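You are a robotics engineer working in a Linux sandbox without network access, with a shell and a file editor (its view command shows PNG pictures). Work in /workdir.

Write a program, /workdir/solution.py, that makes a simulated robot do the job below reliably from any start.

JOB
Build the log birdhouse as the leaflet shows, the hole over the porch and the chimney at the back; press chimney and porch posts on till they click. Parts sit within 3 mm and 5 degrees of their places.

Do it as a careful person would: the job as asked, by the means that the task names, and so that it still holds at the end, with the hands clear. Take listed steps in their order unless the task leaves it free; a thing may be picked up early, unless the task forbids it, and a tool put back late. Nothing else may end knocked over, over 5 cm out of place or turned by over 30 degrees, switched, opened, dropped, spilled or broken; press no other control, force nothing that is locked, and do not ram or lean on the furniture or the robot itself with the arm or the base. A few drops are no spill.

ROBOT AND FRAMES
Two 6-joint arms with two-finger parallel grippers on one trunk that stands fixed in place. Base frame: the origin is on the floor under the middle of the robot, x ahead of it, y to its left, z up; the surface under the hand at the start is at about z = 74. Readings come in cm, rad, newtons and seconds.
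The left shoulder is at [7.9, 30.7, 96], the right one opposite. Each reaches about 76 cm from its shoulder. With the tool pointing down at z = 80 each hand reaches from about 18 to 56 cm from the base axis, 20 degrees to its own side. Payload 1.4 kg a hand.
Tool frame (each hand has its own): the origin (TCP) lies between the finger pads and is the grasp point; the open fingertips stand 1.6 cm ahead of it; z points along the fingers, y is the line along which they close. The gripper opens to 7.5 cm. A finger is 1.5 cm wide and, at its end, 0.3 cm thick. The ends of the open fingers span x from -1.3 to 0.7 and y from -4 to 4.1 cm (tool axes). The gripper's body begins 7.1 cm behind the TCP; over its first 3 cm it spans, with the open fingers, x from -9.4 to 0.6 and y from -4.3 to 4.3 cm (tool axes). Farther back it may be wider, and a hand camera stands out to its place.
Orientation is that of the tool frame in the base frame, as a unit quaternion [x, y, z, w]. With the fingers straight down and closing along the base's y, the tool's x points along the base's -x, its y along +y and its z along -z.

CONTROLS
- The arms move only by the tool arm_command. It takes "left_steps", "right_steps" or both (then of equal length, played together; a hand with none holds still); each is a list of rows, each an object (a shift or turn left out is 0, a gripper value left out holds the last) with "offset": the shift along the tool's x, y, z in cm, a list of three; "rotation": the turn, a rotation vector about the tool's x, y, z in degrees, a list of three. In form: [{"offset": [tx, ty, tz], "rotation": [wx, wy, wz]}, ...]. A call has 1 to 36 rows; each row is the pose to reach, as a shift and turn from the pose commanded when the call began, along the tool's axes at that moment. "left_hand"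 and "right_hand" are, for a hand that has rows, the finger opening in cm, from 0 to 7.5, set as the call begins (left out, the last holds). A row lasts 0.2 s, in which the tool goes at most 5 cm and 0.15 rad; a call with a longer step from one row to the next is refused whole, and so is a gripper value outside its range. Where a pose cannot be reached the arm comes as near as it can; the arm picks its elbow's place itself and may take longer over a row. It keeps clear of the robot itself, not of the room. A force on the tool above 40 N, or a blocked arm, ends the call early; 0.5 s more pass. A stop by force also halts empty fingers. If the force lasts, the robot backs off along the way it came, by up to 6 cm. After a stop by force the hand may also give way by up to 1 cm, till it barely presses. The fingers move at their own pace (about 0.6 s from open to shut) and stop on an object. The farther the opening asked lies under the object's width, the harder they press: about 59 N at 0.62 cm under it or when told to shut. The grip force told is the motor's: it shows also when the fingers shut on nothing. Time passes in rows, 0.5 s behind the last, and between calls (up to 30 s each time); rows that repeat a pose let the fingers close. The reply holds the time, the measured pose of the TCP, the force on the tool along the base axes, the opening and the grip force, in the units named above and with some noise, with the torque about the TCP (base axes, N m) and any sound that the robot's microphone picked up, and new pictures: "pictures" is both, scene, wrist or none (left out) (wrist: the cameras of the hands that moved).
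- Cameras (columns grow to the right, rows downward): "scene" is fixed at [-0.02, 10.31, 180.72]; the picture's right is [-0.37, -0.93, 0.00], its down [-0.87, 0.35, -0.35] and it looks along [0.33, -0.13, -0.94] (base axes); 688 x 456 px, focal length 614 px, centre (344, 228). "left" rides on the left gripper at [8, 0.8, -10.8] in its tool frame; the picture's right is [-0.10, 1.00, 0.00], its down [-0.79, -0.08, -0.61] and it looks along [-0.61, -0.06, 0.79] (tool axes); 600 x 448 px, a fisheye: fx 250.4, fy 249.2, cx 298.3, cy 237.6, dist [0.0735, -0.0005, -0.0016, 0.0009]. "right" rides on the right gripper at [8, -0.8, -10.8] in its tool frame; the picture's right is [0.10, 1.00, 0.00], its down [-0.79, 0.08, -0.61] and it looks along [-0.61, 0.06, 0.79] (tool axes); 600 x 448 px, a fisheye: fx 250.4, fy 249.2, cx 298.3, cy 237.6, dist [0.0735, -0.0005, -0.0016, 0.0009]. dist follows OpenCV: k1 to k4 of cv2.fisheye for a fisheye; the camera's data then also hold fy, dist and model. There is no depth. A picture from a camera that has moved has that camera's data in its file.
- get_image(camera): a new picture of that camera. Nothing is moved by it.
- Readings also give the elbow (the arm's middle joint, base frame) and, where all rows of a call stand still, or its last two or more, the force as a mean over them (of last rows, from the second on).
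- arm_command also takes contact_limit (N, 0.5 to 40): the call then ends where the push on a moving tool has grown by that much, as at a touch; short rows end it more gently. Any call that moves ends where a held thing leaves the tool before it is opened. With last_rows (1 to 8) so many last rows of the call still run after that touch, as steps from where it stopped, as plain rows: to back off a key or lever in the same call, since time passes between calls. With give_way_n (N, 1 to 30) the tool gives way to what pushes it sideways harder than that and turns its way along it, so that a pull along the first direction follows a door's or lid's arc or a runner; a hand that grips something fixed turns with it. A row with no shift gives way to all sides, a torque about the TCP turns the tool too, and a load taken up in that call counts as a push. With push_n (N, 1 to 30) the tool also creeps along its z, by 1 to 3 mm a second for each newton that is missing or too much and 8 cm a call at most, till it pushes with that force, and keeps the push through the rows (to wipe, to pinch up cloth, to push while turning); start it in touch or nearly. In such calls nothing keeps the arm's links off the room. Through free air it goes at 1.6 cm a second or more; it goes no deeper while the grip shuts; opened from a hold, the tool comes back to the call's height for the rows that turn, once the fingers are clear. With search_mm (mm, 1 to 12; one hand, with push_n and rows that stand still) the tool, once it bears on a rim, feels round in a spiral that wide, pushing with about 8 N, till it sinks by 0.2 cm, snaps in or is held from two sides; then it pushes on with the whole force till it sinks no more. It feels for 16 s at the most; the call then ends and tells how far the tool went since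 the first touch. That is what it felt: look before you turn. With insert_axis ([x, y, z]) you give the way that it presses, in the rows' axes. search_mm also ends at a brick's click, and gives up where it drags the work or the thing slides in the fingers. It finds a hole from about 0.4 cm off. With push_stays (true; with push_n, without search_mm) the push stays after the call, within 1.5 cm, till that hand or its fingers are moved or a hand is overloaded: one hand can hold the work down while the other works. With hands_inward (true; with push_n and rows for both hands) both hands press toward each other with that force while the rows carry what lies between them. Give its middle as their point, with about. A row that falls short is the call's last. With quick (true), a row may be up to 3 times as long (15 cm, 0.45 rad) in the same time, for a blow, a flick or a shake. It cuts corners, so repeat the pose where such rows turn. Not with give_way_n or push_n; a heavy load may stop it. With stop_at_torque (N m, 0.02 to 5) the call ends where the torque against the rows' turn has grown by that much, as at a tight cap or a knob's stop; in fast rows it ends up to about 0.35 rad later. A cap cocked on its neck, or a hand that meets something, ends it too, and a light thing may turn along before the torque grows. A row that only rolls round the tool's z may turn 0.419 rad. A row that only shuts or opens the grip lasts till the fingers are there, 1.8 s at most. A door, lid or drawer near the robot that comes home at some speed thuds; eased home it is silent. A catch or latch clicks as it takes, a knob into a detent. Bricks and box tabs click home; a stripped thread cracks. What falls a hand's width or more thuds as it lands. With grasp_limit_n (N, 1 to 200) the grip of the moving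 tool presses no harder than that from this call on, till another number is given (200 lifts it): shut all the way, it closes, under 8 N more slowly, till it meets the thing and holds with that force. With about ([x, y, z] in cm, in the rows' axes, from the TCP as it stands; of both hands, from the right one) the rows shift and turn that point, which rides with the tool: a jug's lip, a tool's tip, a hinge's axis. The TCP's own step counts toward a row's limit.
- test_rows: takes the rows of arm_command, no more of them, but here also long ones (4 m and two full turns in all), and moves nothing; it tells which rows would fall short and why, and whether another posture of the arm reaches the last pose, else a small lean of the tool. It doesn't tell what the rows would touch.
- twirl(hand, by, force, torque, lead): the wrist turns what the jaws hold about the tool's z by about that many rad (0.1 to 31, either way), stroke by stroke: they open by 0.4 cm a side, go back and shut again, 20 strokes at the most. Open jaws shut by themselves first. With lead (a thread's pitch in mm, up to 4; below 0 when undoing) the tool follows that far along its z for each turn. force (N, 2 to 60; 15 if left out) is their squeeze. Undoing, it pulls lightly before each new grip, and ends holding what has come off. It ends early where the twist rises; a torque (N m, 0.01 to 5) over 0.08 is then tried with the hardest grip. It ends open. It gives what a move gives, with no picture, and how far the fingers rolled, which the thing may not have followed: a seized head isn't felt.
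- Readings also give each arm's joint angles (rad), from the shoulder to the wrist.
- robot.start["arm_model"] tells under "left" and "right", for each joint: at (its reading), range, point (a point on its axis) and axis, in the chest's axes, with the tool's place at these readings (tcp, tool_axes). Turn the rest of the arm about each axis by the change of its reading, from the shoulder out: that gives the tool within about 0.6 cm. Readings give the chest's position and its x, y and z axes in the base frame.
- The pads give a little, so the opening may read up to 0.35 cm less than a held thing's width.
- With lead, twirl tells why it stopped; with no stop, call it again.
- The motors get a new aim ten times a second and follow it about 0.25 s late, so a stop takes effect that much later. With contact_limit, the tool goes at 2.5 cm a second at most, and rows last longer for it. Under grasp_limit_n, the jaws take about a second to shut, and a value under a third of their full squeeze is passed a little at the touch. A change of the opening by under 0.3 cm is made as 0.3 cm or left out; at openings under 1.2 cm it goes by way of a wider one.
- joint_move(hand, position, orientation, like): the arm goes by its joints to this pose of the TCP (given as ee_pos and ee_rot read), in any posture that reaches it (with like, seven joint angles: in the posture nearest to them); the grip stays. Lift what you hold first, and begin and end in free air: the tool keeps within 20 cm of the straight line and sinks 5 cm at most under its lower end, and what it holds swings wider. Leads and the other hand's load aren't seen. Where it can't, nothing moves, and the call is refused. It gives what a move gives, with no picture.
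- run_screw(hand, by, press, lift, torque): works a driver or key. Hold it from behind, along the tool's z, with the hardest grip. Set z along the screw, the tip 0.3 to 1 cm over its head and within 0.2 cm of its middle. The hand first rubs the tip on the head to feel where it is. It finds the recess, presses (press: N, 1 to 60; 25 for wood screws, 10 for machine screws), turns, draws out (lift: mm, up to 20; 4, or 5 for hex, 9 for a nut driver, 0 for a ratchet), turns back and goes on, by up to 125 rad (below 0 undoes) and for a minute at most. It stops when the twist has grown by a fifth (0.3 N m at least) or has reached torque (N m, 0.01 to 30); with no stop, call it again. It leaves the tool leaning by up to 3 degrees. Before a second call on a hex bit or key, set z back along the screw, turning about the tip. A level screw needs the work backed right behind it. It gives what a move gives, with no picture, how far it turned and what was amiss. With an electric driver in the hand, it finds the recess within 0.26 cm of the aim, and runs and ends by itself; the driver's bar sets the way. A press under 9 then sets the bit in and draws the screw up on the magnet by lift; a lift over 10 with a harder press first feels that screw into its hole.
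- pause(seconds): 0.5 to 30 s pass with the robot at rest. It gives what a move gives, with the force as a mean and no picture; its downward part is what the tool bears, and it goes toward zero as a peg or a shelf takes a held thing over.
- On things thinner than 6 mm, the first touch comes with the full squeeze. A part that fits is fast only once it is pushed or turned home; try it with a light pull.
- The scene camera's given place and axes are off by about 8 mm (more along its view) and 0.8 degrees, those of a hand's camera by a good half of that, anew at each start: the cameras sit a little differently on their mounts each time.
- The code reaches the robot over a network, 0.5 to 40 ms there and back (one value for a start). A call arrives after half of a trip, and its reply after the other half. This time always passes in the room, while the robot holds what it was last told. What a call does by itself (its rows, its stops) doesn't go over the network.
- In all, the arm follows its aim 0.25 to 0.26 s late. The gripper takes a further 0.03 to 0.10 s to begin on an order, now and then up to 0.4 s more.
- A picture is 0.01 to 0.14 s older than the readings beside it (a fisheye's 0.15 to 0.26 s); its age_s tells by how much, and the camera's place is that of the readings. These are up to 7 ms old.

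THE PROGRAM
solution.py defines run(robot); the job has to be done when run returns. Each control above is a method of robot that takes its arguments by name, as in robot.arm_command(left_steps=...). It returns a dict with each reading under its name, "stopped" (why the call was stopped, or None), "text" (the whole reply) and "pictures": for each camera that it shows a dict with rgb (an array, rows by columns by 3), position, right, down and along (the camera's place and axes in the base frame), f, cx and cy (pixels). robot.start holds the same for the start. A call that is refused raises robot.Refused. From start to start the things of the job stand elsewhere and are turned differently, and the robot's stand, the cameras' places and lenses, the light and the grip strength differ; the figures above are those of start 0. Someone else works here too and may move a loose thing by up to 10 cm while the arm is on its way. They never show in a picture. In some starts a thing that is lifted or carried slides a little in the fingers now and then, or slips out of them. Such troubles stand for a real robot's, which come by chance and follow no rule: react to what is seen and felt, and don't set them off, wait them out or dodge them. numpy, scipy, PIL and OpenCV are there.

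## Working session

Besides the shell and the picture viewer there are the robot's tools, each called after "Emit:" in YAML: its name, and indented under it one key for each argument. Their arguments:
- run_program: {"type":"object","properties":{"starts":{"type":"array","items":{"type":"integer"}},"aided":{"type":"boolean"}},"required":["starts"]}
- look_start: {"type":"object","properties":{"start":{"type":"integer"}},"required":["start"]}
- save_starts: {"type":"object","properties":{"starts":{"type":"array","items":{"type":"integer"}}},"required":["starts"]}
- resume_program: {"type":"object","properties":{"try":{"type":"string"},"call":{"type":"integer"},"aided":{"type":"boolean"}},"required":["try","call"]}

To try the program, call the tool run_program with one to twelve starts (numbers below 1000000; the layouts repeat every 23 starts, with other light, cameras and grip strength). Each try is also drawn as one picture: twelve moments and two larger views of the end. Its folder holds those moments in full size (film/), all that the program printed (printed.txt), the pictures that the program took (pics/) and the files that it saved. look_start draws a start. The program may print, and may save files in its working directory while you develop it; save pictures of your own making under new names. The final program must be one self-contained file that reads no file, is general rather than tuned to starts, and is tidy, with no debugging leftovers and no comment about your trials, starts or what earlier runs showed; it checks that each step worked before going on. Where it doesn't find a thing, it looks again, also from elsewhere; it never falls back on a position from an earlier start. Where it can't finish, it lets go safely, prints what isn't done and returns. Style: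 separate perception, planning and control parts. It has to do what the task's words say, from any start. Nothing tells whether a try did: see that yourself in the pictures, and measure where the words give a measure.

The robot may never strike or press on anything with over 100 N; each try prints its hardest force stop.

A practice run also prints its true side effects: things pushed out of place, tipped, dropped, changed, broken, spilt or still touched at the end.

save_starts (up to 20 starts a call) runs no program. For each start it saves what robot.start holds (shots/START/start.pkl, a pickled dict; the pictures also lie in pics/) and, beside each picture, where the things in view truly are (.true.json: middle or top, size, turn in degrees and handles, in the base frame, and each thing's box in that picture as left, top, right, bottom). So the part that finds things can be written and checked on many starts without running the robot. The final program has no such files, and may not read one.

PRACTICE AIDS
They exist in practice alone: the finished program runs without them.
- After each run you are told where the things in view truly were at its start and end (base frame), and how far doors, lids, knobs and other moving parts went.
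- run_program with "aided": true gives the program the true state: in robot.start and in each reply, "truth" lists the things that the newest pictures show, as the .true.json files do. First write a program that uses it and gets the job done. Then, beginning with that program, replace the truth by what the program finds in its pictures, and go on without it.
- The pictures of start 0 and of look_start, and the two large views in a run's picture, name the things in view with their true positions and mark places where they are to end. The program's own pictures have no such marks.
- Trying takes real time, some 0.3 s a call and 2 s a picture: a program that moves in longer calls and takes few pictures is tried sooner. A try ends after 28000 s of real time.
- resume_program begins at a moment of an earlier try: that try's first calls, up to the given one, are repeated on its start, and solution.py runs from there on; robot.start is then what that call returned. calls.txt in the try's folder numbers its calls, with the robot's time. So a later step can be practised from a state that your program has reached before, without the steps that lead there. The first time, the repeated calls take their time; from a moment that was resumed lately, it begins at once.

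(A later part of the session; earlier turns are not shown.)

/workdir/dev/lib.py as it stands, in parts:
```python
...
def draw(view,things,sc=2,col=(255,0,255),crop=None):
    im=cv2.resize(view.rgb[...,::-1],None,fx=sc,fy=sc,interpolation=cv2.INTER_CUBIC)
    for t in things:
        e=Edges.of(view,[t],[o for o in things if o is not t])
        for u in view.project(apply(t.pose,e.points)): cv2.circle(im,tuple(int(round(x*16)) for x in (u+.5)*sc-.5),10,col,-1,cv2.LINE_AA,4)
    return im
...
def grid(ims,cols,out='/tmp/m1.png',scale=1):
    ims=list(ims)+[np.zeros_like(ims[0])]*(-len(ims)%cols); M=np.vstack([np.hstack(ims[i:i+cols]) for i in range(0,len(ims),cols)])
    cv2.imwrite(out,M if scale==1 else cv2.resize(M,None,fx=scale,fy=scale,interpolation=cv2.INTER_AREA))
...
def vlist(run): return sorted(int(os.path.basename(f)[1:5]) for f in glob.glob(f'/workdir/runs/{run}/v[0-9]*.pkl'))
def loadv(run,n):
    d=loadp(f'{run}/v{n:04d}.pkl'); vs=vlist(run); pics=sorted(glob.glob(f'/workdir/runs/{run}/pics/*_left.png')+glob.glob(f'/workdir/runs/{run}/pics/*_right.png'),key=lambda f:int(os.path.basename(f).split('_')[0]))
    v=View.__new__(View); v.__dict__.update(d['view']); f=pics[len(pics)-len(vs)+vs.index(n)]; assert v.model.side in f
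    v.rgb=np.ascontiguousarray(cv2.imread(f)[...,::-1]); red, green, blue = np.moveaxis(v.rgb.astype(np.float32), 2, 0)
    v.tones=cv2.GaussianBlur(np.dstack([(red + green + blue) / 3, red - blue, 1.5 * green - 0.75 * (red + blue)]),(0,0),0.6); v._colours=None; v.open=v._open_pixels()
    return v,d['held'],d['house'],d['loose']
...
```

Emit:
run_program:
  starts: [7,8,13,14,17,18,19,20,21,22]
  aided: true

```text
start 7: the program ran to its end; ended at 2767 s after 1648 calls; force stops 0; side effects: none; picture: runs/027_start7/film.png
truly, at the start (base frame, cm): birdhouse floor middle [53.5, -5.8, 79.4], turned -95.0 degrees; long plain log middle [33.7, 0.6, 75.0], turned -89.0 degrees; long plain log middle [54.7, 8.4, 75.0], turned -12.0 degrees; short plain log middle [32.2, -12.1, 75.0], turned 1.0 degrees; short plain log middle [30.4, -19.5, 75.0], turned 10.0 degrees; long plain log middle [24.5, 9.0, 75.0], turned 85.0 degrees; long plain log middle [54.9, 15.2, 75.0], turned -3.0 degrees; short green log middle [34.3, -24.9, 75.0], turned -2.0 degrees; short green log middle [34.4, -42.3, 75.0], turned 21.0 degrees; long green log middle [32.7, 20.6, 75.0], turned 8.0 degrees; long green log middle [55.9, 25.7, 75.0], turned -8.0 degrees; short plain log middle [31.6, -30.9, 75.0], turned -6.0 degrees; short plain log middle [31.3, -36.0, 75.0], turned 2.0 degrees; long plain log middle [34.5, 25.5, 75.0], turned 0.0 degrees; long plain log middle [55.7, 20.0, 75.0], turned 6.0 degrees; gable with a hole middle [34.3, 30.9, 77.7], turned -15.0 degrees
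truly, at the end (base frame, cm): birdhouse floor middle [49.5, -2.5, 79.4], turned -49.0 degrees; long plain log middle [54.5, 1.8, 82.6], turned -49.0 degrees; long plain log middle [54.4, 1.9, 78.6], turned -49.0 degrees; short plain log middle [54.9, -5.1, 77.6], turned 41.0 degrees; short plain log middle [47.7, 3.2, 77.6], turned 41.0 degrees; long plain log middle [48.0, -3.7, 78.6], turned 131.0 degrees; long plain log middle [48.1, -3.8, 76.6], turned -49.0 degrees; short green log middle [47.6, 3.2, 79.6], turned 42.0 degrees; short green log middle [54.9, -5.1, 79.6], turned 41.0 degrees; long green log middle [48.2, -3.7, 80.6], turned -49.0 degrees; long green log middle [54.5, 1.9, 80.6], turned -49.0 degrees; short plain log middle [47.7, 3.2, 81.6], turned 41.0 degrees; short plain log middle [54.9, -5.1, 81.6], turned 41.0 degrees; long plain log middle [48.1, -3.7, 82.6], turned -49.0 degrees; long plain log middle [54.5, 1.7, 76.6], turned -49.0 degrees; gable with a hole middle [48.2, -3.7, 87.2], turned -49.0 degrees
Setback: a long plain log is not where it was.
Setback: the right arm stopped: stopped in row 6 (right hand): the held thing left the tool; the commanded pose is now the measured one.
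Setback: the left arm stopped: stopped in row 7 (left hand): the held thing left the tool; the commanded pose is now the measured one.
Setback: the left arm stopped: stopped in row 5 (left hand): the held thing left the tool; the commanded pose is now the measured one.
Setback: the right arm stopped: stopped in row 7 (right hand): the held thing left the tool; the commanded pose is now the measured one.
Setback: a roof is not found.
Setback: a roof is not found.
Setback: a roof is not found.
Setback: a roof is not found.
Setback: a roof is not found.
Setback: a roof is not found.
Setback: a roof is not found.
Setback: a roof is not found.
Setback: a roof is not found.
Stopped: a roof is not found.
Not in place: 1 x roof, 1 x chimney, 2 x porch post
todo 4 calls 1648 cpu 785

start 8: the program ran to its end; ended at 1185 s after 773 calls; force stops 0; side effects: none; picture: runs/027_start8/film.png
truly, at the start (base frame, cm): birdhouse floor middle [54.2, -11.4, 79.4], turned -74.0 degrees; long plain log middle [34.7, -0.3, 75.0], turned 76.0 degrees; long plain log middle [51.1, 3.7, 75.0], turned 9.0 degrees; short plain log middle [37.6, -16.8, 75.0], turned 79.0 degrees; short plain log middle [40.8, -27.1, 75.0], turned 4.0 degrees; long plain log middle [39.4, 10.5, 75.0], turned 4.0 degrees; long plain log middle [59.4, 8.9, 75.0], turned 1.0 degrees; short green log middle [35.5, -32.7, 75.0], turned 1.0 degrees; short green log middle [36.9, -47.8, 75.0], turned -16.0 degrees; long green log middle [39.7, 15.4, 75.0], turned 2.0 degrees; long green log middle [60.9, 20.8, 75.0], turned 1.0 degrees; short plain log middle [38.5, -37.0, 75.0], turned -5.0 degrees; short plain log middle [35.7, -42.0, 75.0], turned -3.0 degrees; long plain log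 middle [41.9, 20.7, 75.0], turned 5.0 degrees; long plain log middle [60.5, 13.7, 75.0], turned 2.0 degrees; gable with a hole middle [39.9, 26.1, 77.7], turned 8.0 degrees
truly, at the end (base frame, cm): birdhouse floor middle [42.1, -9.8, 79.4], turned -74.0 degrees; long plain log middle [48.4, -7.9, 78.6], turned 107.0 degrees; long plain log middle [40.3, -10.2, 78.6], turned -74.0 degrees; short plain log middle [42.9, -3.8, 77.6], turned 16.0 degrees; short plain log middle [45.8, -14.3, 77.6], turned 16.0 degrees; long plain log middle [48.4, -7.9, 76.6], turned 106.0 degrees; long plain log middle [40.3, -10.2, 82.6], turned -74.0 degrees; short green log middle [45.9, -14.4, 79.6], turned 16.0 degrees; short green log middle [42.8, -3.8, 79.6], turned 16.0 degrees; long green log middle [48.4, -7.9, 80.6], turned -74.0 degrees; long green log middle [40.3, -10.2, 80.6], turned -74.0 degrees; short plain log middle [45.9, -14.3, 81.6], turned 16.0 degrees; short plain log middle [42.8, -3.7, 81.6], turned 16.0 degrees; long plain log middle [40.3, -10.2, 76.6], turned -74.0 degrees; long plain log middle [48.4, -7.9, 82.6], turned -73.0 degrees; gable with a hole middle [40.3, -10.3, 87.2], turned -73.0 degrees
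Setback: a short plain log is not where it was.
Setback: the roof did not stay where it was put.
Setback: the chimney has slid too far in the hand.
The birdhouse is built.
todo 0 calls 773 cpu 193

start 13: the program ran to its end; ended at 1127 s after 749 calls; force stops 0; side effects: none; picture: runs/027_start13/film.png
truly, at the start (base frame, cm): birdhouse floor middle [56.0, -12.5, 79.4], turned 99.0 degrees; long plain log middle [36.2, -9.2, 75.0], turned -39.0 degrees; long plain log middle [53.6, 0.5, 75.0], turned 0.0 degrees; short plain log middle [36.2, -24.1, 75.0], turned 153.0 degrees; short plain log middle [35.5, -31.6, 75.0], turned -8.0 degrees; long plain log middle [38.4, 5.8, 75.0], turned 2.0 degrees; long plain log middle [56.2, 5.9, 75.0], turned 7.0 degrees; short green log middle [40.0, -37.5, 75.0], turned -3.0 degrees; short green log middle [35.8, -52.8, 75.0], turned 7.0 degrees; long green log middle [39.1, 10.8, 75.0], turned -5.0 degrees; long green log middle [63.4, 16.8, 75.0], turned -7.0 degrees; short plain log middle [37.1, -42.1, 75.0], turned 0.0 degrees; short plain log middle [36.4, -45.8, 75.0], turned -2.0 degrees; long plain log middle [40.4, 15.3, 75.0], turned -2.0 degrees; long plain log middle [59.3, 10.7, 75.0], turned -1.0 degrees; gable with a hole middle [40.9, 25.6, 77.7], turned -28.0 degrees
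truly, at the end (base frame, cm): birdhouse floor middle [41.6, -8.5, 79.4], turned 145.0 degrees; long plain log middle [42.7, -7.0, 82.6], turned -35.0 degrees; long plain log middle [42.6, -7.0, 78.6], turned -35.0 degrees; short plain log middle [44.8, -13.6, 81.6], turned -126.0 degrees; short plain log middle [35.8, -7.3, 81.6], turned 55.0 degrees; long plain log middle [42.7, -6.9, 76.6], turned -35.0 degrees; long plain log middle [37.8, -13.8, 82.6], turned -35.0 degrees; short green log middle [35.8, -7.2, 79.6], turned 55.0 degrees; short green log middle [44.8, -13.5, 79.6], turned 55.0 degrees; long green log middle [37.8, -13.9, 80.6], turned -35.0 degrees; long green log middle [42.7, -6.9, 80.6], turned -35.0 degrees; short plain log middle [35.8, -7.2, 77.6], turned 55.0 degrees; short plain log middle [44.8, -13.6, 77.6], turned 55.0 degrees; long plain log middle [37.8, -13.9, 76.6], turned -35.0 degrees; long plain log middle [37.9, -13.8, 78.6], turned -35.0 degrees; gable with a hole middle [42.6, -7.0, 87.2], turned -35.0 degrees
Setback: the right arm stopped: stopped in row 6 (right hand): the held thing left the tool; the commanded pose is now the measured one.
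The birdhouse is built.
todo 0 calls 749 cpu 173

start 14: the program ran to its end; ended at 1134 s after 760 calls; force stops 0; side effects: none; picture: runs/027_start14/film.png
truly, at the start (base frame, cm): birdhouse floor middle [48.3, -1.2, 79.4], turned -90.0 degrees; long plain log middle [35.2, 10.6, 75.0], turned 3.0 degrees; long plain log middle [52.5, 10.5, 75.0], turned 0.0 degrees; short plain log middle [32.5, -1.6, 75.0], turned 122.0 degrees; short plain log middle [36.2, -15.1, 75.0], turned 5.0 degrees; long plain log middle [35.1, 15.3, 75.0], turned 4.0 degrees; long plain log middle [58.3, 15.2, 75.0], turned 6.0 degrees; short green log middle [35.8, -25.5, 75.0], turned 180.0 degrees; short green log middle [33.5, -41.6, 75.0], turned 175.0 degrees; long green log middle [31.7, 19.9, 75.0], turned 2.0 degrees; long green log middle [57.8, 24.7, 75.0], turned -5.0 degrees; short plain log middle [31.3, -30.1, 75.0], turned -6.0 degrees; short plain log middle [35.1, -34.8, 75.0], turned 3.0 degrees; long plain log middle [32.0, 26.5, 75.0], turned -15.0 degrees; long plain log middle [53.7, 19.9, 75.0], turned -2.0 degrees; gable with a hole middle [40.6, 36.3, 77.7], turned -13.0 degrees
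truly, at the end (base frame, cm): birdhouse floor middle [47.3, -0.8, 79.4], turned -68.0 degrees; long plain log middle [45.7, -1.5, 78.6], turned -68.0 degrees; long plain log middle [45.6, -1.5, 76.6], turned -68.0 degrees; short plain log middle [47.5, 5.2, 77.6], turned -159.0 degrees; short plain log middle [51.6, -5.0, 77.6], turned 22.0 degrees; long plain log middle [53.5, 1.6, 78.6], turned -68.0 degrees; short green log middle [51.6, -5.0, 79.6], turned -158.0 degrees; short green log middle [47.5, 5.1, 79.6], turned -158.0 degrees; long green log middle [45.7, -1.5, 80.6], turned -68.0 degrees; long green log middle [53.5, 1.6, 80.6], turned -68.0 degrees; short plain log middle [47.5, 5.2, 81.6], turned 22.0 degrees; short plain log middle [51.6, -5.0, 81.6], turned 21.0 degrees; long plain log middle [45.7, -1.5, 82.6], turned -68.0 degrees; long plain log middle [53.4, 1.6, 76.6], turned -69.0 degrees; gable with a hole middle [45.6, -1.4, 87.2], turned -68.0 degrees; birdhouse roof middle [49.5, 0.1, 88.7], turned -68.0 degrees
Setback: a long plain log is not where it was.
The birdhouse is built.
todo 0 calls 760 cpu 196

start 17: the program ran to its end; ended at 1103 s after 730 calls; force stops 0; side effects: none; picture: runs/027_start17/film.png
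truly, at the start (base frame, cm): birdhouse floor middle [48.5, -6.3, 79.4], turned -87.0 degrees; long plain log middle [34.4, 10.2, 75.0], turned -1.0 degrees; long plain log middle [56.2, 7.9, 75.0], turned 19.0 degrees; short plain log middle [29.7, -11.4, 75.0], turned 128.0 degrees; short plain log middle [30.8, -21.4, 75.0], turned 13.0 degrees; long plain log middle [32.1, 15.3, 75.0], turned -7.0 degrees; long plain log middle [52.2, 14.4, 75.0], turned -3.0 degrees; short green log middle [32.2, -27.8, 75.0], turned -2.0 degrees; short green log middle [33.3, -42.4, 75.0], turned 20.0 degrees; long green log middle [32.3, 20.8, 75.0], turned -7.0 degrees; long green log middle [52.9, 24.9, 75.0], turned 5.0 degrees; short plain log middle [33.0, -31.5, 75.0], turned 0.0 degrees; short plain log middle [31.5, -35.7, 75.0], turned 3.0 degrees; long plain log middle [33.4, 26.2, 75.0], turned -2.0 degrees; long plain log middle [52.5, 20.5, 75.0], turned 0.0 degrees; gable with a hole middle [35.9, 30.7, 77.7], turned -3.0 degrees
truly, at the end (base frame, cm): birdhouse floor middle [43.9, -8.8, 79.4], turned -53.0 degrees; long plain log middle [42.5, -9.9, 78.6], turned -53.0 degrees; long plain log middle [49.2, -4.8, 78.6], turned -53.0 degrees; short plain log middle [42.5, -3.0, 81.6], turned 37.0 degrees; short plain log middle [42.5, -2.9, 77.6], turned 38.0 degrees; long plain log middle [49.3, -4.8, 82.6], turned -53.0 degrees; long plain log middle [42.4, -9.9, 76.6], turned -53.0 degrees; short green log middle [49.2, -11.7, 79.6], turned 37.0 degrees; short green log middle [42.5, -3.0, 79.6], turned 37.0 degrees; long green log middle [42.4, -9.9, 80.6], turned -52.0 degrees; long green log middle [49.1, -4.8, 80.6], turned -53.0 degrees; short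 plain log middle [49.1, -11.7, 77.6], turned 37.0 degrees; short plain log middle [49.1, -11.7, 81.6], turned 37.0 degrees; long plain log middle [42.4, -9.8, 82.6], turned -53.0 degrees; long plain log middle [49.1, -4.9, 76.6], turned -53.0 degrees; gable with a hole middle [42.5, -10.0, 87.2], turned -53.0 degrees
Setback: a long plain log is not where it was.
The birdhouse is built.
todo 0 calls 730 cpu 178

start 18: the program ran to its end; ended at 1503 s after 950 calls; force stops 0; side effects: none; picture: runs/027_start18/film.png
truly, at the start (base frame, cm): birdhouse floor middle [54.3, -13.2, 79.4], turned -9.0 degrees; long plain log middle [35.1, -6.6, 75.0], turned -128.0 degrees; long plain log middle [55.3, 0.5, 75.0], turned 1.0 degrees; short plain log middle [35.8, -23.4, 75.0], turned 23.0 degrees; short plain log middle [34.0, -31.4, 75.0], turned -4.0 degrees; long plain log middle [31.8, 4.0, 75.0], turned -3.0 degrees; long plain log middle [54.2, 5.5, 75.0], turned -5.0 degrees; short green log middle [33.9, -36.8, 75.0], turned -5.0 degrees; short green log middle [32.3, -52.1, 75.0], turned 2.0 degrees; long green log middle [33.2, 10.4, 75.0], turned -177.0 degrees; long green log middle [54.8, 15.5, 75.0], turned 4.0 degrees; short plain log middle [32.2, -42.0, 75.0], turned -5.0 degrees; short plain log middle [31.3, -47.5, 75.0], turned 0.0 degrees; long plain log middle [34.3, 17.4, 75.0], turned -2.0 degrees; long plain log middle [57.3, 10.6, 75.0], turned 3.0 degrees; gable with a hole middle [34.6, 21.9, 77.7], turned 5.0 degrees
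truly, at the end (base frame, cm): birdhouse floor middle [47.9, -11.3, 79.4], turned -29.0 degrees; long plain log middle [47.1, -12.8, 76.6], turned 151.0 degrees; short plain log middle [53.9, -11.8, 77.6], turned 61.0 degrees; short plain log middle [44.3, -6.5, 77.6], turned 61.0 degrees; long plain log middle [47.1, -12.8, 78.6], turned -29.0 degrees; long plain log middle [51.0, -5.4, 78.6], turned -29.0 degrees; short green log middle [53.9, -11.7, 79.6], turned 62.0 degrees; short green log middle [44.3, -6.5, 79.6], turned 61.0 degrees; long green log middle [47.1, -12.8, 80.6], turned 151.0 degrees; long green log middle [51.1, -5.4, 80.6], turned -29.0 degrees; short plain log middle [44.2, -6.5, 81.6], turned 61.0 degrees; short plain log middle [53.9, -11.8, 81.6], turned 61.0 degrees; long plain log middle [47.1, -12.8, 82.6], turned -29.0 degrees; long plain log middle [51.1, -5.5, 76.6], turned -29.0 degrees; gable with a hole middle [47.1, -13.0, 87.2], turned -29.0 degrees; birdhouse roof middle [49.0, -9.4, 88.7], turned -29.0 degrees
Setback: the house does not look as expected.
Setback: the right arm stopped: stopped in row 6 (right hand): the held thing left the tool; the commanded pose is now the measured one.
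Setback: a chimney is not where it was.
Setback: a chimney is not where it was.
Setback: a chimney is not where it was.
Setback: a chimney is not where it was.
Setback: a chimney is not where it was.
Setback: the house does not look as expected.
Setback: the house does not look as expected.
Setback: the porch post has slid too far in the hand.
Setback: the house does not look as expected.
The birdhouse is built.
todo 0 calls 950 cpu 185

start 19: the program ran to its end; ended at 1664 s after 942 calls; force stops 0; side effects: none; picture: runs/027_start19/film.png
truly, at the start (base frame, cm): birdhouse floor middle [53.5, -3.0, 79.4], turned 12.0 degrees; long plain log middle [29.0, 9.8, 75.0], turned -66.0 degrees; long plain log middle [45.6, 11.7, 75.0], turned 0.0 degrees; short plain log middle [29.2, -6.9, 75.0], turned -61.0 degrees; short plain log middle [35.2, -17.3, 75.0], turned -1.0 degrees; long plain log middle [32.3, 21.5, 75.0], turned -2.0 degrees; long plain log middle [56.4, 20.3, 75.0], turned 11.0 degrees; short green log middle [37.0, -21.8, 75.0], turned -6.0 degrees; short green log middle [36.2, -37.5, 75.0], turned 7.0 degrees; long green log middle [35.3, 26.0, 75.0], turned 0.0 degrees; long green log middle [57.3, 30.7, 75.0], turned -2.0 degrees; short plain log middle [30.4, -27.7, 75.0], turned 0.0 degrees; short plain log middle [31.0, -31.3, 75.0], turned -1.0 degrees; long plain log middle [34.5, 30.5, 75.0], turned 0.0 degrees; long plain log middle [52.5, 25.5, 75.0], turned 0.0 degrees; gable with a hole middle [37.4, 34.4, 77.7], turned 3.0 degrees
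truly, at the end (base frame, cm): birdhouse floor middle [45.5, -2.4, 79.4], turned -8.0 degrees; long plain log middle [45.2, -4.2, 76.6], turned 172.0 degrees; long plain log middle [46.4, 4.1, 78.6], turned -9.0 degrees; short plain log middle [51.3, -0.8, 81.6], turned -97.0 degrees; short plain log middle [51.2, -0.9, 77.6], turned 82.0 degrees; long plain log middle [46.5, 4.1, 82.6], turned -8.0 degrees; long plain log middle [45.1, -4.2, 78.6], turned -8.0 degrees; short green log middle [51.2, -0.8, 79.6], turned 82.0 degrees; short green log middle [40.3, 0.7, 79.6], turned 82.0 degrees; long green log middle [45.2, -4.2, 80.6], turned -8.0 degrees; long green log middle [46.4, 4.2, 80.6], turned -8.0 degrees; short plain log middle [40.4, 0.7, 81.6], turned 82.0 degrees; short plain log middle [40.3, 0.7, 77.6], turned 82.0 degrees; long plain log middle [45.3, -4.2, 82.6], turned -8.0 degrees; long plain log middle [46.4, 4.1, 76.6], turned -9.0 degrees; gable with a hole middle [45.2, -4.2, 87.2], turned -8.0 degrees
Setback: the long plain log lies otherwise than planned for.
Setback: the left arm stopped: stopped in row 7 (left hand): the held thing left the tool; the commanded pose is now the measured one.
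Setback: a porch post is not where it was.
Setback: the house does not look as expected.
The birdhouse is built.
todo 0 calls 942 cpu 382

start 20: the program ran to its end; ended at 1564 s after 946 calls; force stops 0; side effects: none; picture: runs/027_start20/film.png
truly, at the start (base frame, cm): birdhouse floor middle [48.8, -3.9, 79.4], turned -89.0 degrees; long plain log middle [38.3, 8.8, 75.0], turned 7.0 degrees; long plain log middle [63.4, -1.0, 75.0], turned -83.0 degrees; short plain log middle [37.2, -17.3, 75.0], turned -2.0 degrees; short plain log middle [39.4, -22.6, 75.0], turned -3.0 degrees; long plain log middle [40.0, 15.6, 75.0], turned 3.0 degrees; long plain log middle [57.6, 13.9, 75.0], turned -2.0 degrees; short green log middle [38.0, -26.5, 75.0], turned 0.0 degrees; short green log middle [41.5, -41.2, 75.0], turned 2.0 degrees; long green log middle [38.1, 21.4, 75.0], turned -4.0 degrees; long green log middle [63.6, 27.9, 75.0], turned -5.0 degrees; short plain log middle [37.3, -31.1, 75.0], turned 5.0 degrees; short plain log middle [39.2, -35.7, 75.0], turned 1.0 degrees; long plain log middle [40.6, 26.5, 75.0], turned 0.0 degrees; long plain log middle [55.2, 20.4, 75.0], turned 2.0 degrees; gable with a hole middle [43.2, 32.6, 77.7], turned -7.0 degrees
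truly, at the end (base frame, cm): birdhouse floor middle [43.9, -1.7, 79.4], turned -77.0 degrees; long plain log middle [42.1, -2.1, 82.6], turned -77.0 degrees; short plain log middle [45.0, 4.2, 81.6], turned 13.0 degrees; short plain log middle [45.1, 4.2, 77.6], turned 13.0 degrees; long plain log middle [42.2, -2.1, 78.6], turned -77.0 degrees; long plain log middle [50.3, -0.3, 78.6], turned -77.0 degrees; short green log middle [47.4, -6.5, 79.6], turned 13.0 degrees; short green log middle [45.0, 4.2, 79.6], turned 12.0 degrees; long green log middle [50.4, -0.3, 80.6], turned -77.0 degrees; long green log middle [42.1, -2.1, 80.6], turned -77.0 degrees; short plain log middle [47.4, -6.5, 81.6], turned 13.0 degrees; short plain log middle [47.5, -6.5, 77.6], turned 12.0 degrees; long plain log middle [42.1, -2.1, 76.6], turned -77.0 degrees; long plain log middle [50.3, -0.3, 76.6], turned -77.0 degrees; gable with a hole middle [42.2, -2.0, 87.2], turned -76.0 degrees; birdhouse roof middle [46.2, -1.1, 88.7], turned -77.0 degrees
Setback: a long plain log is not where it was.
Setback: the porch post is not seen in the hand.
Setback: the porch post is not seen in the hand.
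Setback: the porch post is not seen in the hand.
Setback: the porch post is not seen in the hand.
Setback: the porch post is not seen in the hand.
Setback: the porch post is not seen in the hand.
Setback: the porch post is not seen in the hand.
Setback: the porch post is not seen in the hand.
Setback: the porch post is not seen in the hand.
Setback: the porch post is not seen in the hand.
Stopped: the porch post is not seen in the hand.
Not in place: 1 x porch post
todo 1 calls 946 cpu 337

start 21: the program ran to its end; ended at 1152 s after 755 calls; force stops 0; side effects: none; picture: runs/027_start21/film.png
truly, at the start (base frame, cm): birdhouse floor middle [55.2, -2.8, 79.4], turned -101.0 degrees; long plain log middle [38.4, 10.8, 75.0], turned 0.0 degrees; long plain log middle [58.9, 10.5, 75.0], turned -180.0 degrees; short plain log middle [38.6, -8.8, 75.0], turned -103.0 degrees; short plain log middle [44.5, -18.0, 75.0], turned -1.0 degrees; long plain log middle [37.5, 15.1, 75.0], turned -6.0 degrees; long plain log middle [59.1, 14.7, 75.0], turned 4.0 degrees; short green log middle [47.2, -24.3, 75.0], turned 1.0 degrees; short green log middle [35.4, -44.4, 75.0], turned 26.0 degrees; long green log middle [36.8, 20.9, 75.0], turned -9.0 degrees; long green log middle [57.0, 24.7, 75.0], turned -4.0 degrees; short plain log middle [39.0, -31.0, 75.0], turned -14.0 degrees; short plain log middle [37.0, -36.9, 75.0], turned 3.0 degrees; long plain log middle [35.0, 27.4, 75.0], turned 177.0 degrees; long plain log middle [57.8, 19.4, 75.0], turned 2.0 degrees; gable with a hole middle [36.6, 31.7, 77.7], turned -2.0 degrees
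truly, at the end (base frame, cm): birdhouse floor middle [44.9, -4.2, 79.4], turned -67.0 degrees; long plain log middle [50.9, -1.7, 78.6], turned -67.0 degrees; short plain log middle [49.2, -8.3, 77.6], turned -156.0 degrees; short plain log middle [44.9, 1.8, 77.6], turned 23.0 degrees; long plain log middle [43.2, -5.0, 76.6], turned -67.0 degrees; long plain log middle [43.2, -4.9, 78.6], turned -67.0 degrees; short green log middle [49.2, -8.3, 79.6], turned 23.0 degrees; short green log middle [44.9, 1.8, 79.6], turned 23.0 degrees; long green log middle [43.1, -4.9, 80.6], turned -67.0 degrees; long green log middle [50.9, -1.6, 80.6], turned -67.0 degrees; short plain log middle [49.3, -8.3, 81.6], turned 23.0 degrees; short plain log middle [44.9, 1.8, 81.6], turned 23.0 degrees; long plain log middle [43.2, -5.0, 82.6], turned 113.0 degrees; long plain log middle [50.9, -1.6, 76.6], turned -67.0 degrees; gable with a hole middle [43.2, -4.9, 87.2], turned -67.0 degrees; plain gable middle [51.0, -1.6, 87.2], turned -67.0 degrees
Setback: a roof is not where it was.
Setback: a roof is not where it was.
The birdhouse is built.
todo 0 calls 755 cpu 165

start 22: the program ran to its end; ended at 1177 s after 757 calls; force stops 0; side effects: none; picture: runs/027_start22/film.png
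truly, at the start (base frame, cm): birdhouse floor middle [48.9, -6.6, 79.4], turned -88.0 degrees; long plain log middle [39.3, 5.8, 75.0], turned 1.0 degrees; long plain log middle [62.8, -8.6, 75.0], turned 94.0 degrees; short plain log middle [36.8, -21.1, 75.0], turned -165.0 degrees; short plain log middle [35.8, -27.0, 75.0], turned 5.0 degrees; long plain log middle [38.0, 10.7, 75.0], turned -3.0 degrees; long plain log middle [61.4, 9.6, 75.0], turned -4.0 degrees; short green log middle [39.7, -31.8, 75.0], turned 7.0 degrees; short green log middle [42.9, -46.8, 75.0], turned -4.0 degrees; long green log middle [37.7, 15.6, 75.0], turned 4.0 degrees; long green log middle [57.5, 20.5, 75.0], turned 0.0 degrees; short plain log middle [37.4, -36.7, 75.0], turned -2.0 degrees; short plain log middle [41.6, -40.9, 75.0], turned -2.0 degrees; long plain log middle [39.1, 22.0, 75.0], turned 0.0 degrees; long plain log middle [61.4, 15.1, 75.0], turned -10.0 degrees; gable with a hole middle [43.2, 27.0, 77.7], turned 7.0 degrees
truly, at the end (base frame, cm): birdhouse floor middle [45.7, -5.4, 79.4], turned -77.0 degrees; long plain log middle [52.1, -4.0, 76.6], turned 103.0 degrees; long plain log middle [44.0, -5.8, 82.6], turned 103.0 degrees; short plain log middle [46.8, 0.5, 77.6], turned -167.0 degrees; short plain log middle [46.8, 0.5, 81.6], turned 13.0 degrees; long plain log middle [44.0, -5.8, 76.6], turned -77.0 degrees; long plain log middle [52.2, -3.9, 82.6], turned -77.0 degrees; short green log middle [49.2, -10.2, 79.6], turned 14.0 degrees; short green log middle [46.8, 0.5, 79.6], turned 13.0 degrees; long green log middle [44.0, -5.9, 80.6], turned -77.0 degrees; long green log middle [52.1, -3.9, 80.6], turned -77.0 degrees; short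 plain log middle [49.2, -10.3, 81.6], turned 13.0 degrees; short plain log middle [49.3, -10.2, 77.6], turned 13.0 degrees; long plain log middle [43.9, -5.8, 78.6], turned -77.0 degrees; long plain log middle [52.1, -3.9, 78.6], turned -77.0 degrees; gable with a hole middle [43.9, -5.8, 87.2], turned -77.0 degrees
Setback: the porch post did not stay where it was put.
The birdhouse is built.
todo 0 calls 757 cpu 183
```

```bash
cd /workdir; grep -nE "TROUBLE|leant" runs/027_start7/log.txt | cut -c1-200 | head -20; cat show
```

```text
156:[113 155s] TROUBLE Lost a long plain log is not where it was
442:[342 559s] TROUBLE Trouble the right arm stopped: stopped in row 6 (right hand): the held thing left the tool; the commanded pose is now the measured one
663:[528 827s] TROUBLE Trouble the left arm stopped: stopped in row 7 (left hand): the held thing left the tool; the commanded pose is now the measured one
756:[599 923s] TROUBLE Trouble the left arm stopped: stopped in row 5 (left hand): the held thing left the tool; the commanded pose is now the measured one
864:[687 1038s] TROUBLE Trouble the right arm stopped: stopped in row 7 (right hand): the held thing left the tool; the commanded pose is now the measured one
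957:[803 1264s] TROUBLE Trouble a roof is not found
1021:[894 1410s] TROUBLE Trouble a roof is not found
1095:[994 1587s] TROUBLE Trouble a roof is not found
1159:[1079 1748s] TROUBLE Trouble a roof is not found
1223:[1170 1894s] TROUBLE Trouble a roof is not found
1287:[1261 2038s] TROUBLE Trouble a roof is not found
1359:[1355 2222s] TROUBLE Trouble a roof is not found
1435:[1458 2406s] TROUBLE Trouble a roof is not found
1509:[1558 2582s] TROUBLE Trouble a roof is not found
1575:[1646 2750s] TROUBLE Trouble a roof is not found
#!/bin/bash
# show RUN FROM TO [extra-exclude]
awk -F'[][ ]' -v a=$2 -v b=$3 '$2>=a && $2<=b' /workdir/runs/$1/log.txt | grep -vE "glide miss|settle|STEP|look (left|right)|cmd .*\]  (stops so.*)?$|${4:-XXXX}" | sed -E 's/ +/ /g; s/ [0-9]+s\]/]/; s/ [0-9.]+s$//' | cut -c1-${W:-140}
```

View /workdir/runs/027_start7/film.png

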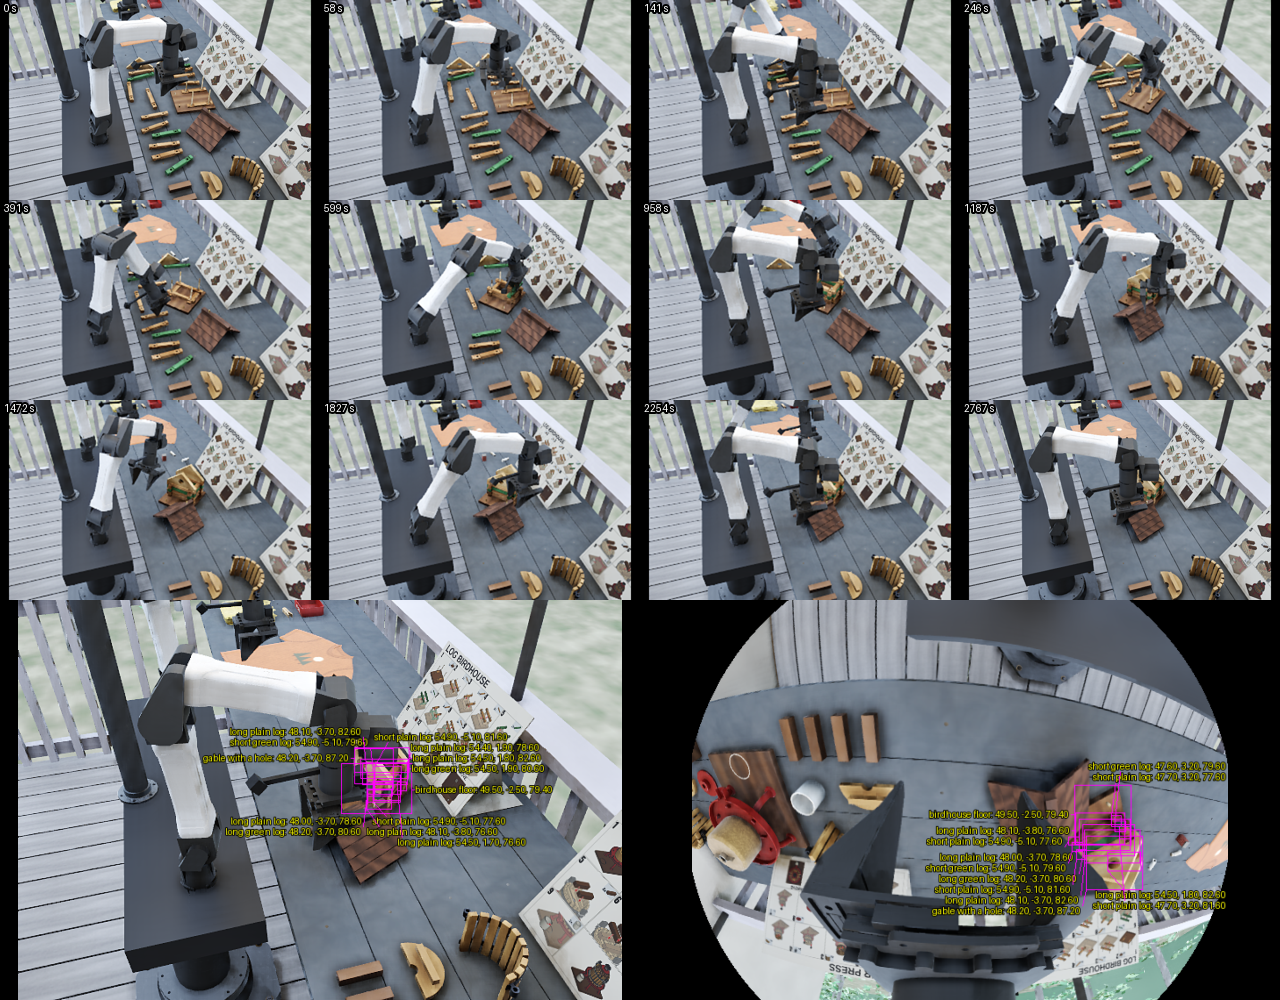

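```bash
cd /workdir; W=220 ./show 027_start7 672 735 | head -50; cat > /tmp/t.py <<'E'
from lib import *
run='027_start7'; vs=[n for n in vlist(run) if 680<=n<=720]; print(vs)
ims=[]
for n in vs[:9]:
    v,h,house,loose=loadv(run,n); im=draw(v,house,1); cv2.putText(im,str(n),(5,20),0,.7,(0,255,255),2); ims.append(im)
grid(ims,3,scale=.8)
E
./py /tmp/t.py
```

```text
[676] part roof sup 0.94/406 [-0.2 -0.05 0.23 -0.27 -0.12 -0.26]
[676] pick roof right [ 41.8 -30. ] up 1.0 pitch 35 w1.8/3.5 c0.2
[679] part roof sup 0.78/462 [-0.04 0.17 0.25 -0.19 0.13 0.28]
[684] insert 16 right [51.9 -0.6] up 1.0 pitch 35 w1.8/3.5 c0.3
[686] cmd right 18 {} w 0.0 F [0.0, 0.5, -0.1] stopped in row 7 (right hand): the held thing left the tool; the commanded pose is now the measured one stopped in row 7 (right hand): the held thing left the tool; the comm
[687] TROUBLE Trouble the right arm stopped: stopped in row 7 (right hand): the held thing left the tool; the commanded pose is now the measured one
[689] look_at [ 42.15 -14.9 75. ] (28,)
[695] find 2 views {'roof': 1} found 0 doubt [('roof', [73.0, -9.0], 0.52), ('roof', [43.0, -19.0], 0.36), ('roof', [72.0, 2.0], 0.33)]
[695] look_at [72.54 -8.68 79.5 ] (28,)
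[701] find 4 views {'roof': 1} found 0 doubt [('roof', [43.0, -19.0], 0.36), ('roof', [73.0, -9.0], 0.48), ('roof', [72.0, -56.0], 0.44)]
[701] look_at [74.75 11.17 75. ] (28,)
[706] find 5 views {'roof': 1} found 0 doubt [('roof', [43.0, -19.0], 0.36), ('roof', [72.0, -56.0], 0.44), ('roof', [72.0, 18.0], 0.32)]
[706] look_at [ 72.35 -56.14 79.5 ] (28,)
[714] find 7 views {'roof': 1} found 0 doubt [('roof', [43.0, -19.0], 0.36), ('roof', [72.0, 18.0], 0.32), ('roof', [73.0, -8.0], 0.35)]
[714] look_at [ 42.96 -55.74 75. ] (28,)
[717] find 8 views {'roof': 1} found 0 doubt [('roof', [43.0, -19.0], 0.36), ('roof', [72.0, 18.0], 0.32), ('roof', [73.0, -8.0], 0.35)]
[692, 695, 698, 701, 706, 711, 714, 717]
```

View /tmp/m1.png

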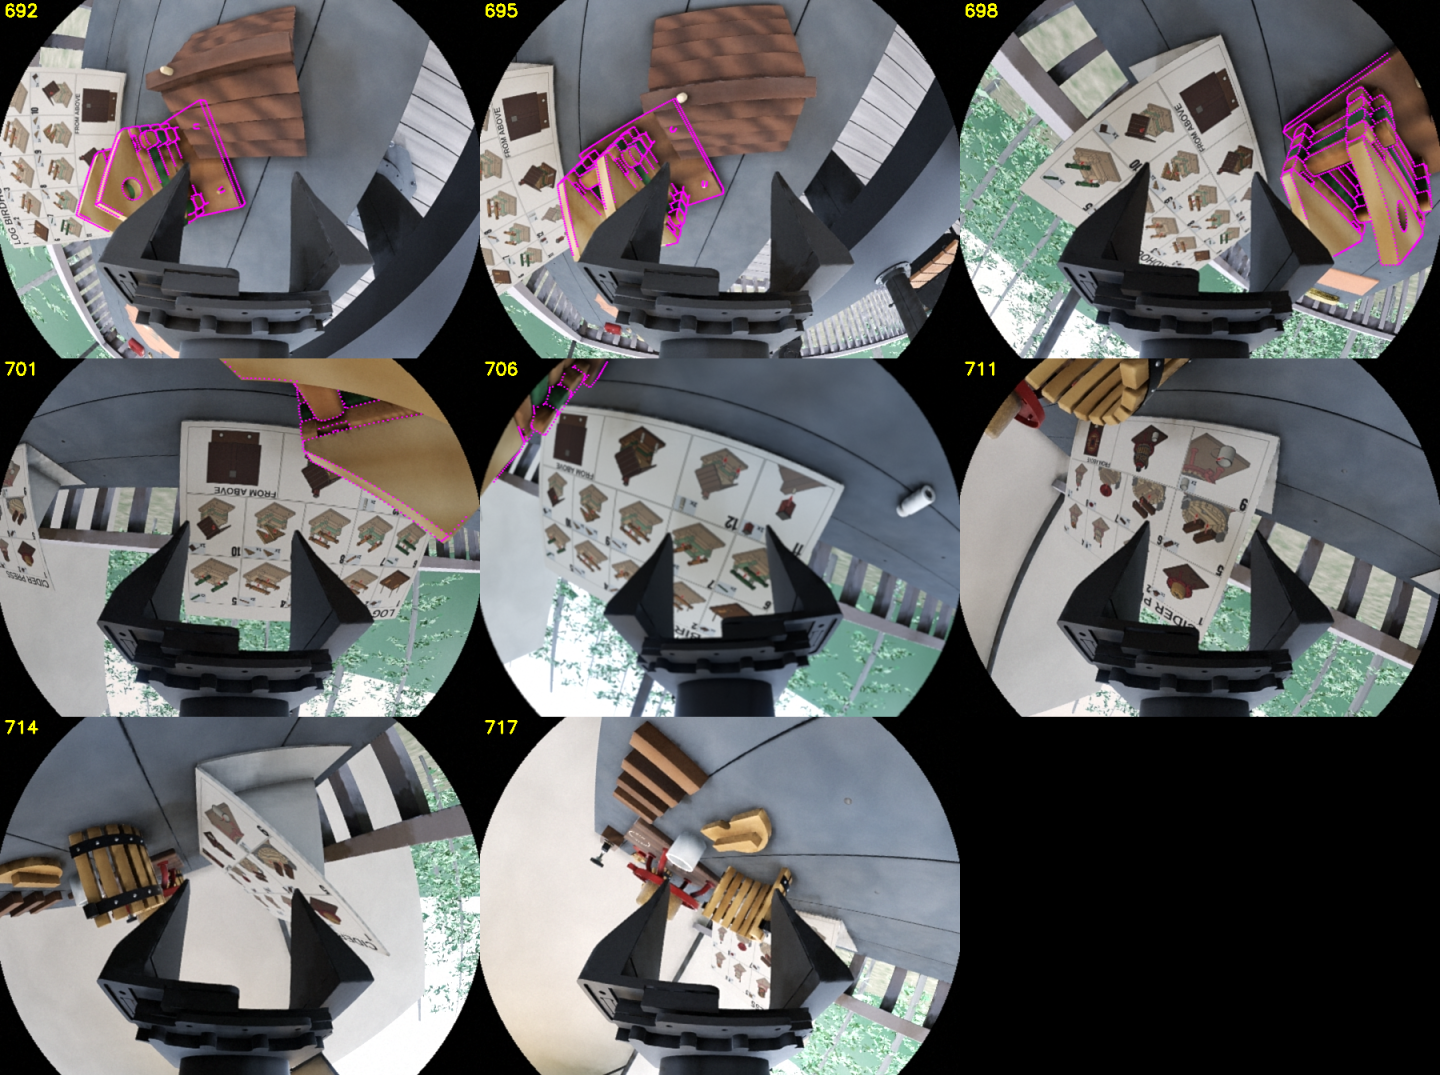

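```bash
cd /workdir; grep -nE "TROUBLE|leant" runs/027_start20/log.txt | cut -c1-120 | head -4;  W=170 ./show 027_start20 860 925 | head -60; grep -c "left the tool" runs/02[3-7]*/log.txt | tr '\n' ' ' | sed 's/runs\///g; s/\/log.txt//g'
```

```text
847:[483 810s] TROUBLE Lost a long plain log is not where it was
1576:[905 1518s] TROUBLE Trouble the porch post is not seen in the hand
1581:[908 1521s] TROUBLE Trouble the porch post is not seen in the hand
1586:[911 1524s] TROUBLE Trouble the porch post is not seen in the hand
[860] held sup 0.80/48 [-0.05 0.01 -0. -0.02 -0.34 0.04]
[860] house sup 0.64/772 [-0.04 -0.05 -0.03 0.3 0.33 0.07]
[865] held sup 0.76/47 [-0.04 -0. 0.12 0.03 0.22 -0.03]
[865] house sup 0.61/662 [ 0.01 -0.03 -0. 0.41 0.17 0.02]
[865] misfit [0.08 0.19]
[866] press 12 [36.64 -8.17 78.46]
[868] pressed False [36.68 -8.15 78.49]
[869] held sup 0.82/47 [-0.04 -0.01 0.03 0.05 0.09 -0.03]
[869] house sup 0.60/653 [0.17 0.11 0.02 0.26 0.23 0.15]
[869] misfit [0.13 0.18]
[869] press 18 [36.68 -8.15 78.49]
[871] cmd left 20 {} w 1.44 F [-1.7, 2.6, 2.9] heard: snap
[871] pressed True [36.58 -8.21 78.37]
[874] house sup 0.63/903 [-0.18 -0.14 0.09 -0.01 0.25 -0.59]
[874] SEAT 18 sup 0.79/106 [] [ 0.05 -0.02 0.12 -0.19 0.41 -0.01]
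[874] misfit [0.05 0. ]
[874] pick porch post left [55.5 49.6] up 0.0 pitch 49 w1.6/3.3 c1.8
[877] part porch post sup 0.76/112 [-0.07 0. 0.17 -0.01 0.01 -0.83]
[882] set_down left [ 36. -20.] up 0.0 pitch 49 w1.6/3.3 c0.1
[891] part porch post sup 0.78/111 [0.28 0.06 0.08 0.07 0.01 0.52]
[891] pick porch post right [ 36.3 -19.9] up 0.0 pitch -35 w1.6/3.3 c0.4
[896] part porch post sup 0.91/109 [-0.39 0.2 0.17 -0.06 -0. -0.43]
[901] insert 19 right [35.5 1.4] up 1.0 pitch 55 w1.6/3.3 c0.2
[904] probe 0.2
[905] held sup 0.44/54 [-0.17 -0.02 -0.08 0.12 -0.13 -0.1 ]
[905] TROUBLE Trouble the porch post is not seen in the hand
[908] held sup 0.43/55 [-0.13 -0.02 -0.12 0.14 -0.14 -0.12]
[908] TROUBLE Trouble the porch post is not seen in the hand
[911] held sup 0.44/54 [-0.14 -0.01 -0.18 0.09 -0.2 -0.09]
[911] TROUBLE Trouble the porch post is not seen in the hand
[914] held sup 0.43/53 [-0.14 -0.01 -0.18 0.1 -0.21 -0.1 ]
[914] TROUBLE Trouble the porch post is not seen in the hand
[917] held sup 0.42/54 [-0.13 -0.02 -0.17 0.13 -0.21 -0.12]
[917] TROUBLE Trouble the porch post is not seen in the hand
[920] held sup 0.44/53 [-0.13 -0.02 -0.18 0.12 -0.21 -0.11]
[920] TROUBLE Trouble the porch post is not seen in the hand
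[923] held sup 0.42/54 [-0.15 -0.02 -0.17 0.15 -0.21 -0.13]
[923] TROUBLE Trouble the porch post is not seen in the hand
023_start1:0 023_start2:0 023_start3:2 023_start4:0 023_start5:0 023_start6:0 024_start0:0 024_start10:0 024_start11:0 024_start13:0 024_start15:0 024_start16:0 024_start5:0 024_start7:2 024_start8:2 024_start9:0 025_start7:2 026_start0:2 026_start12:0 026_start13:2 026_start15:6 026_start16:0 026_start4:0 026_start5:0 026_start7:0 026_start8:0 026_start9:0 027_start13:2 027_start14:0 027_start17:0 027_start18:2 027_start19:2 027_start20:0 027_start21:0 027_start22:0 027_start7:8 027_start8:0 
```

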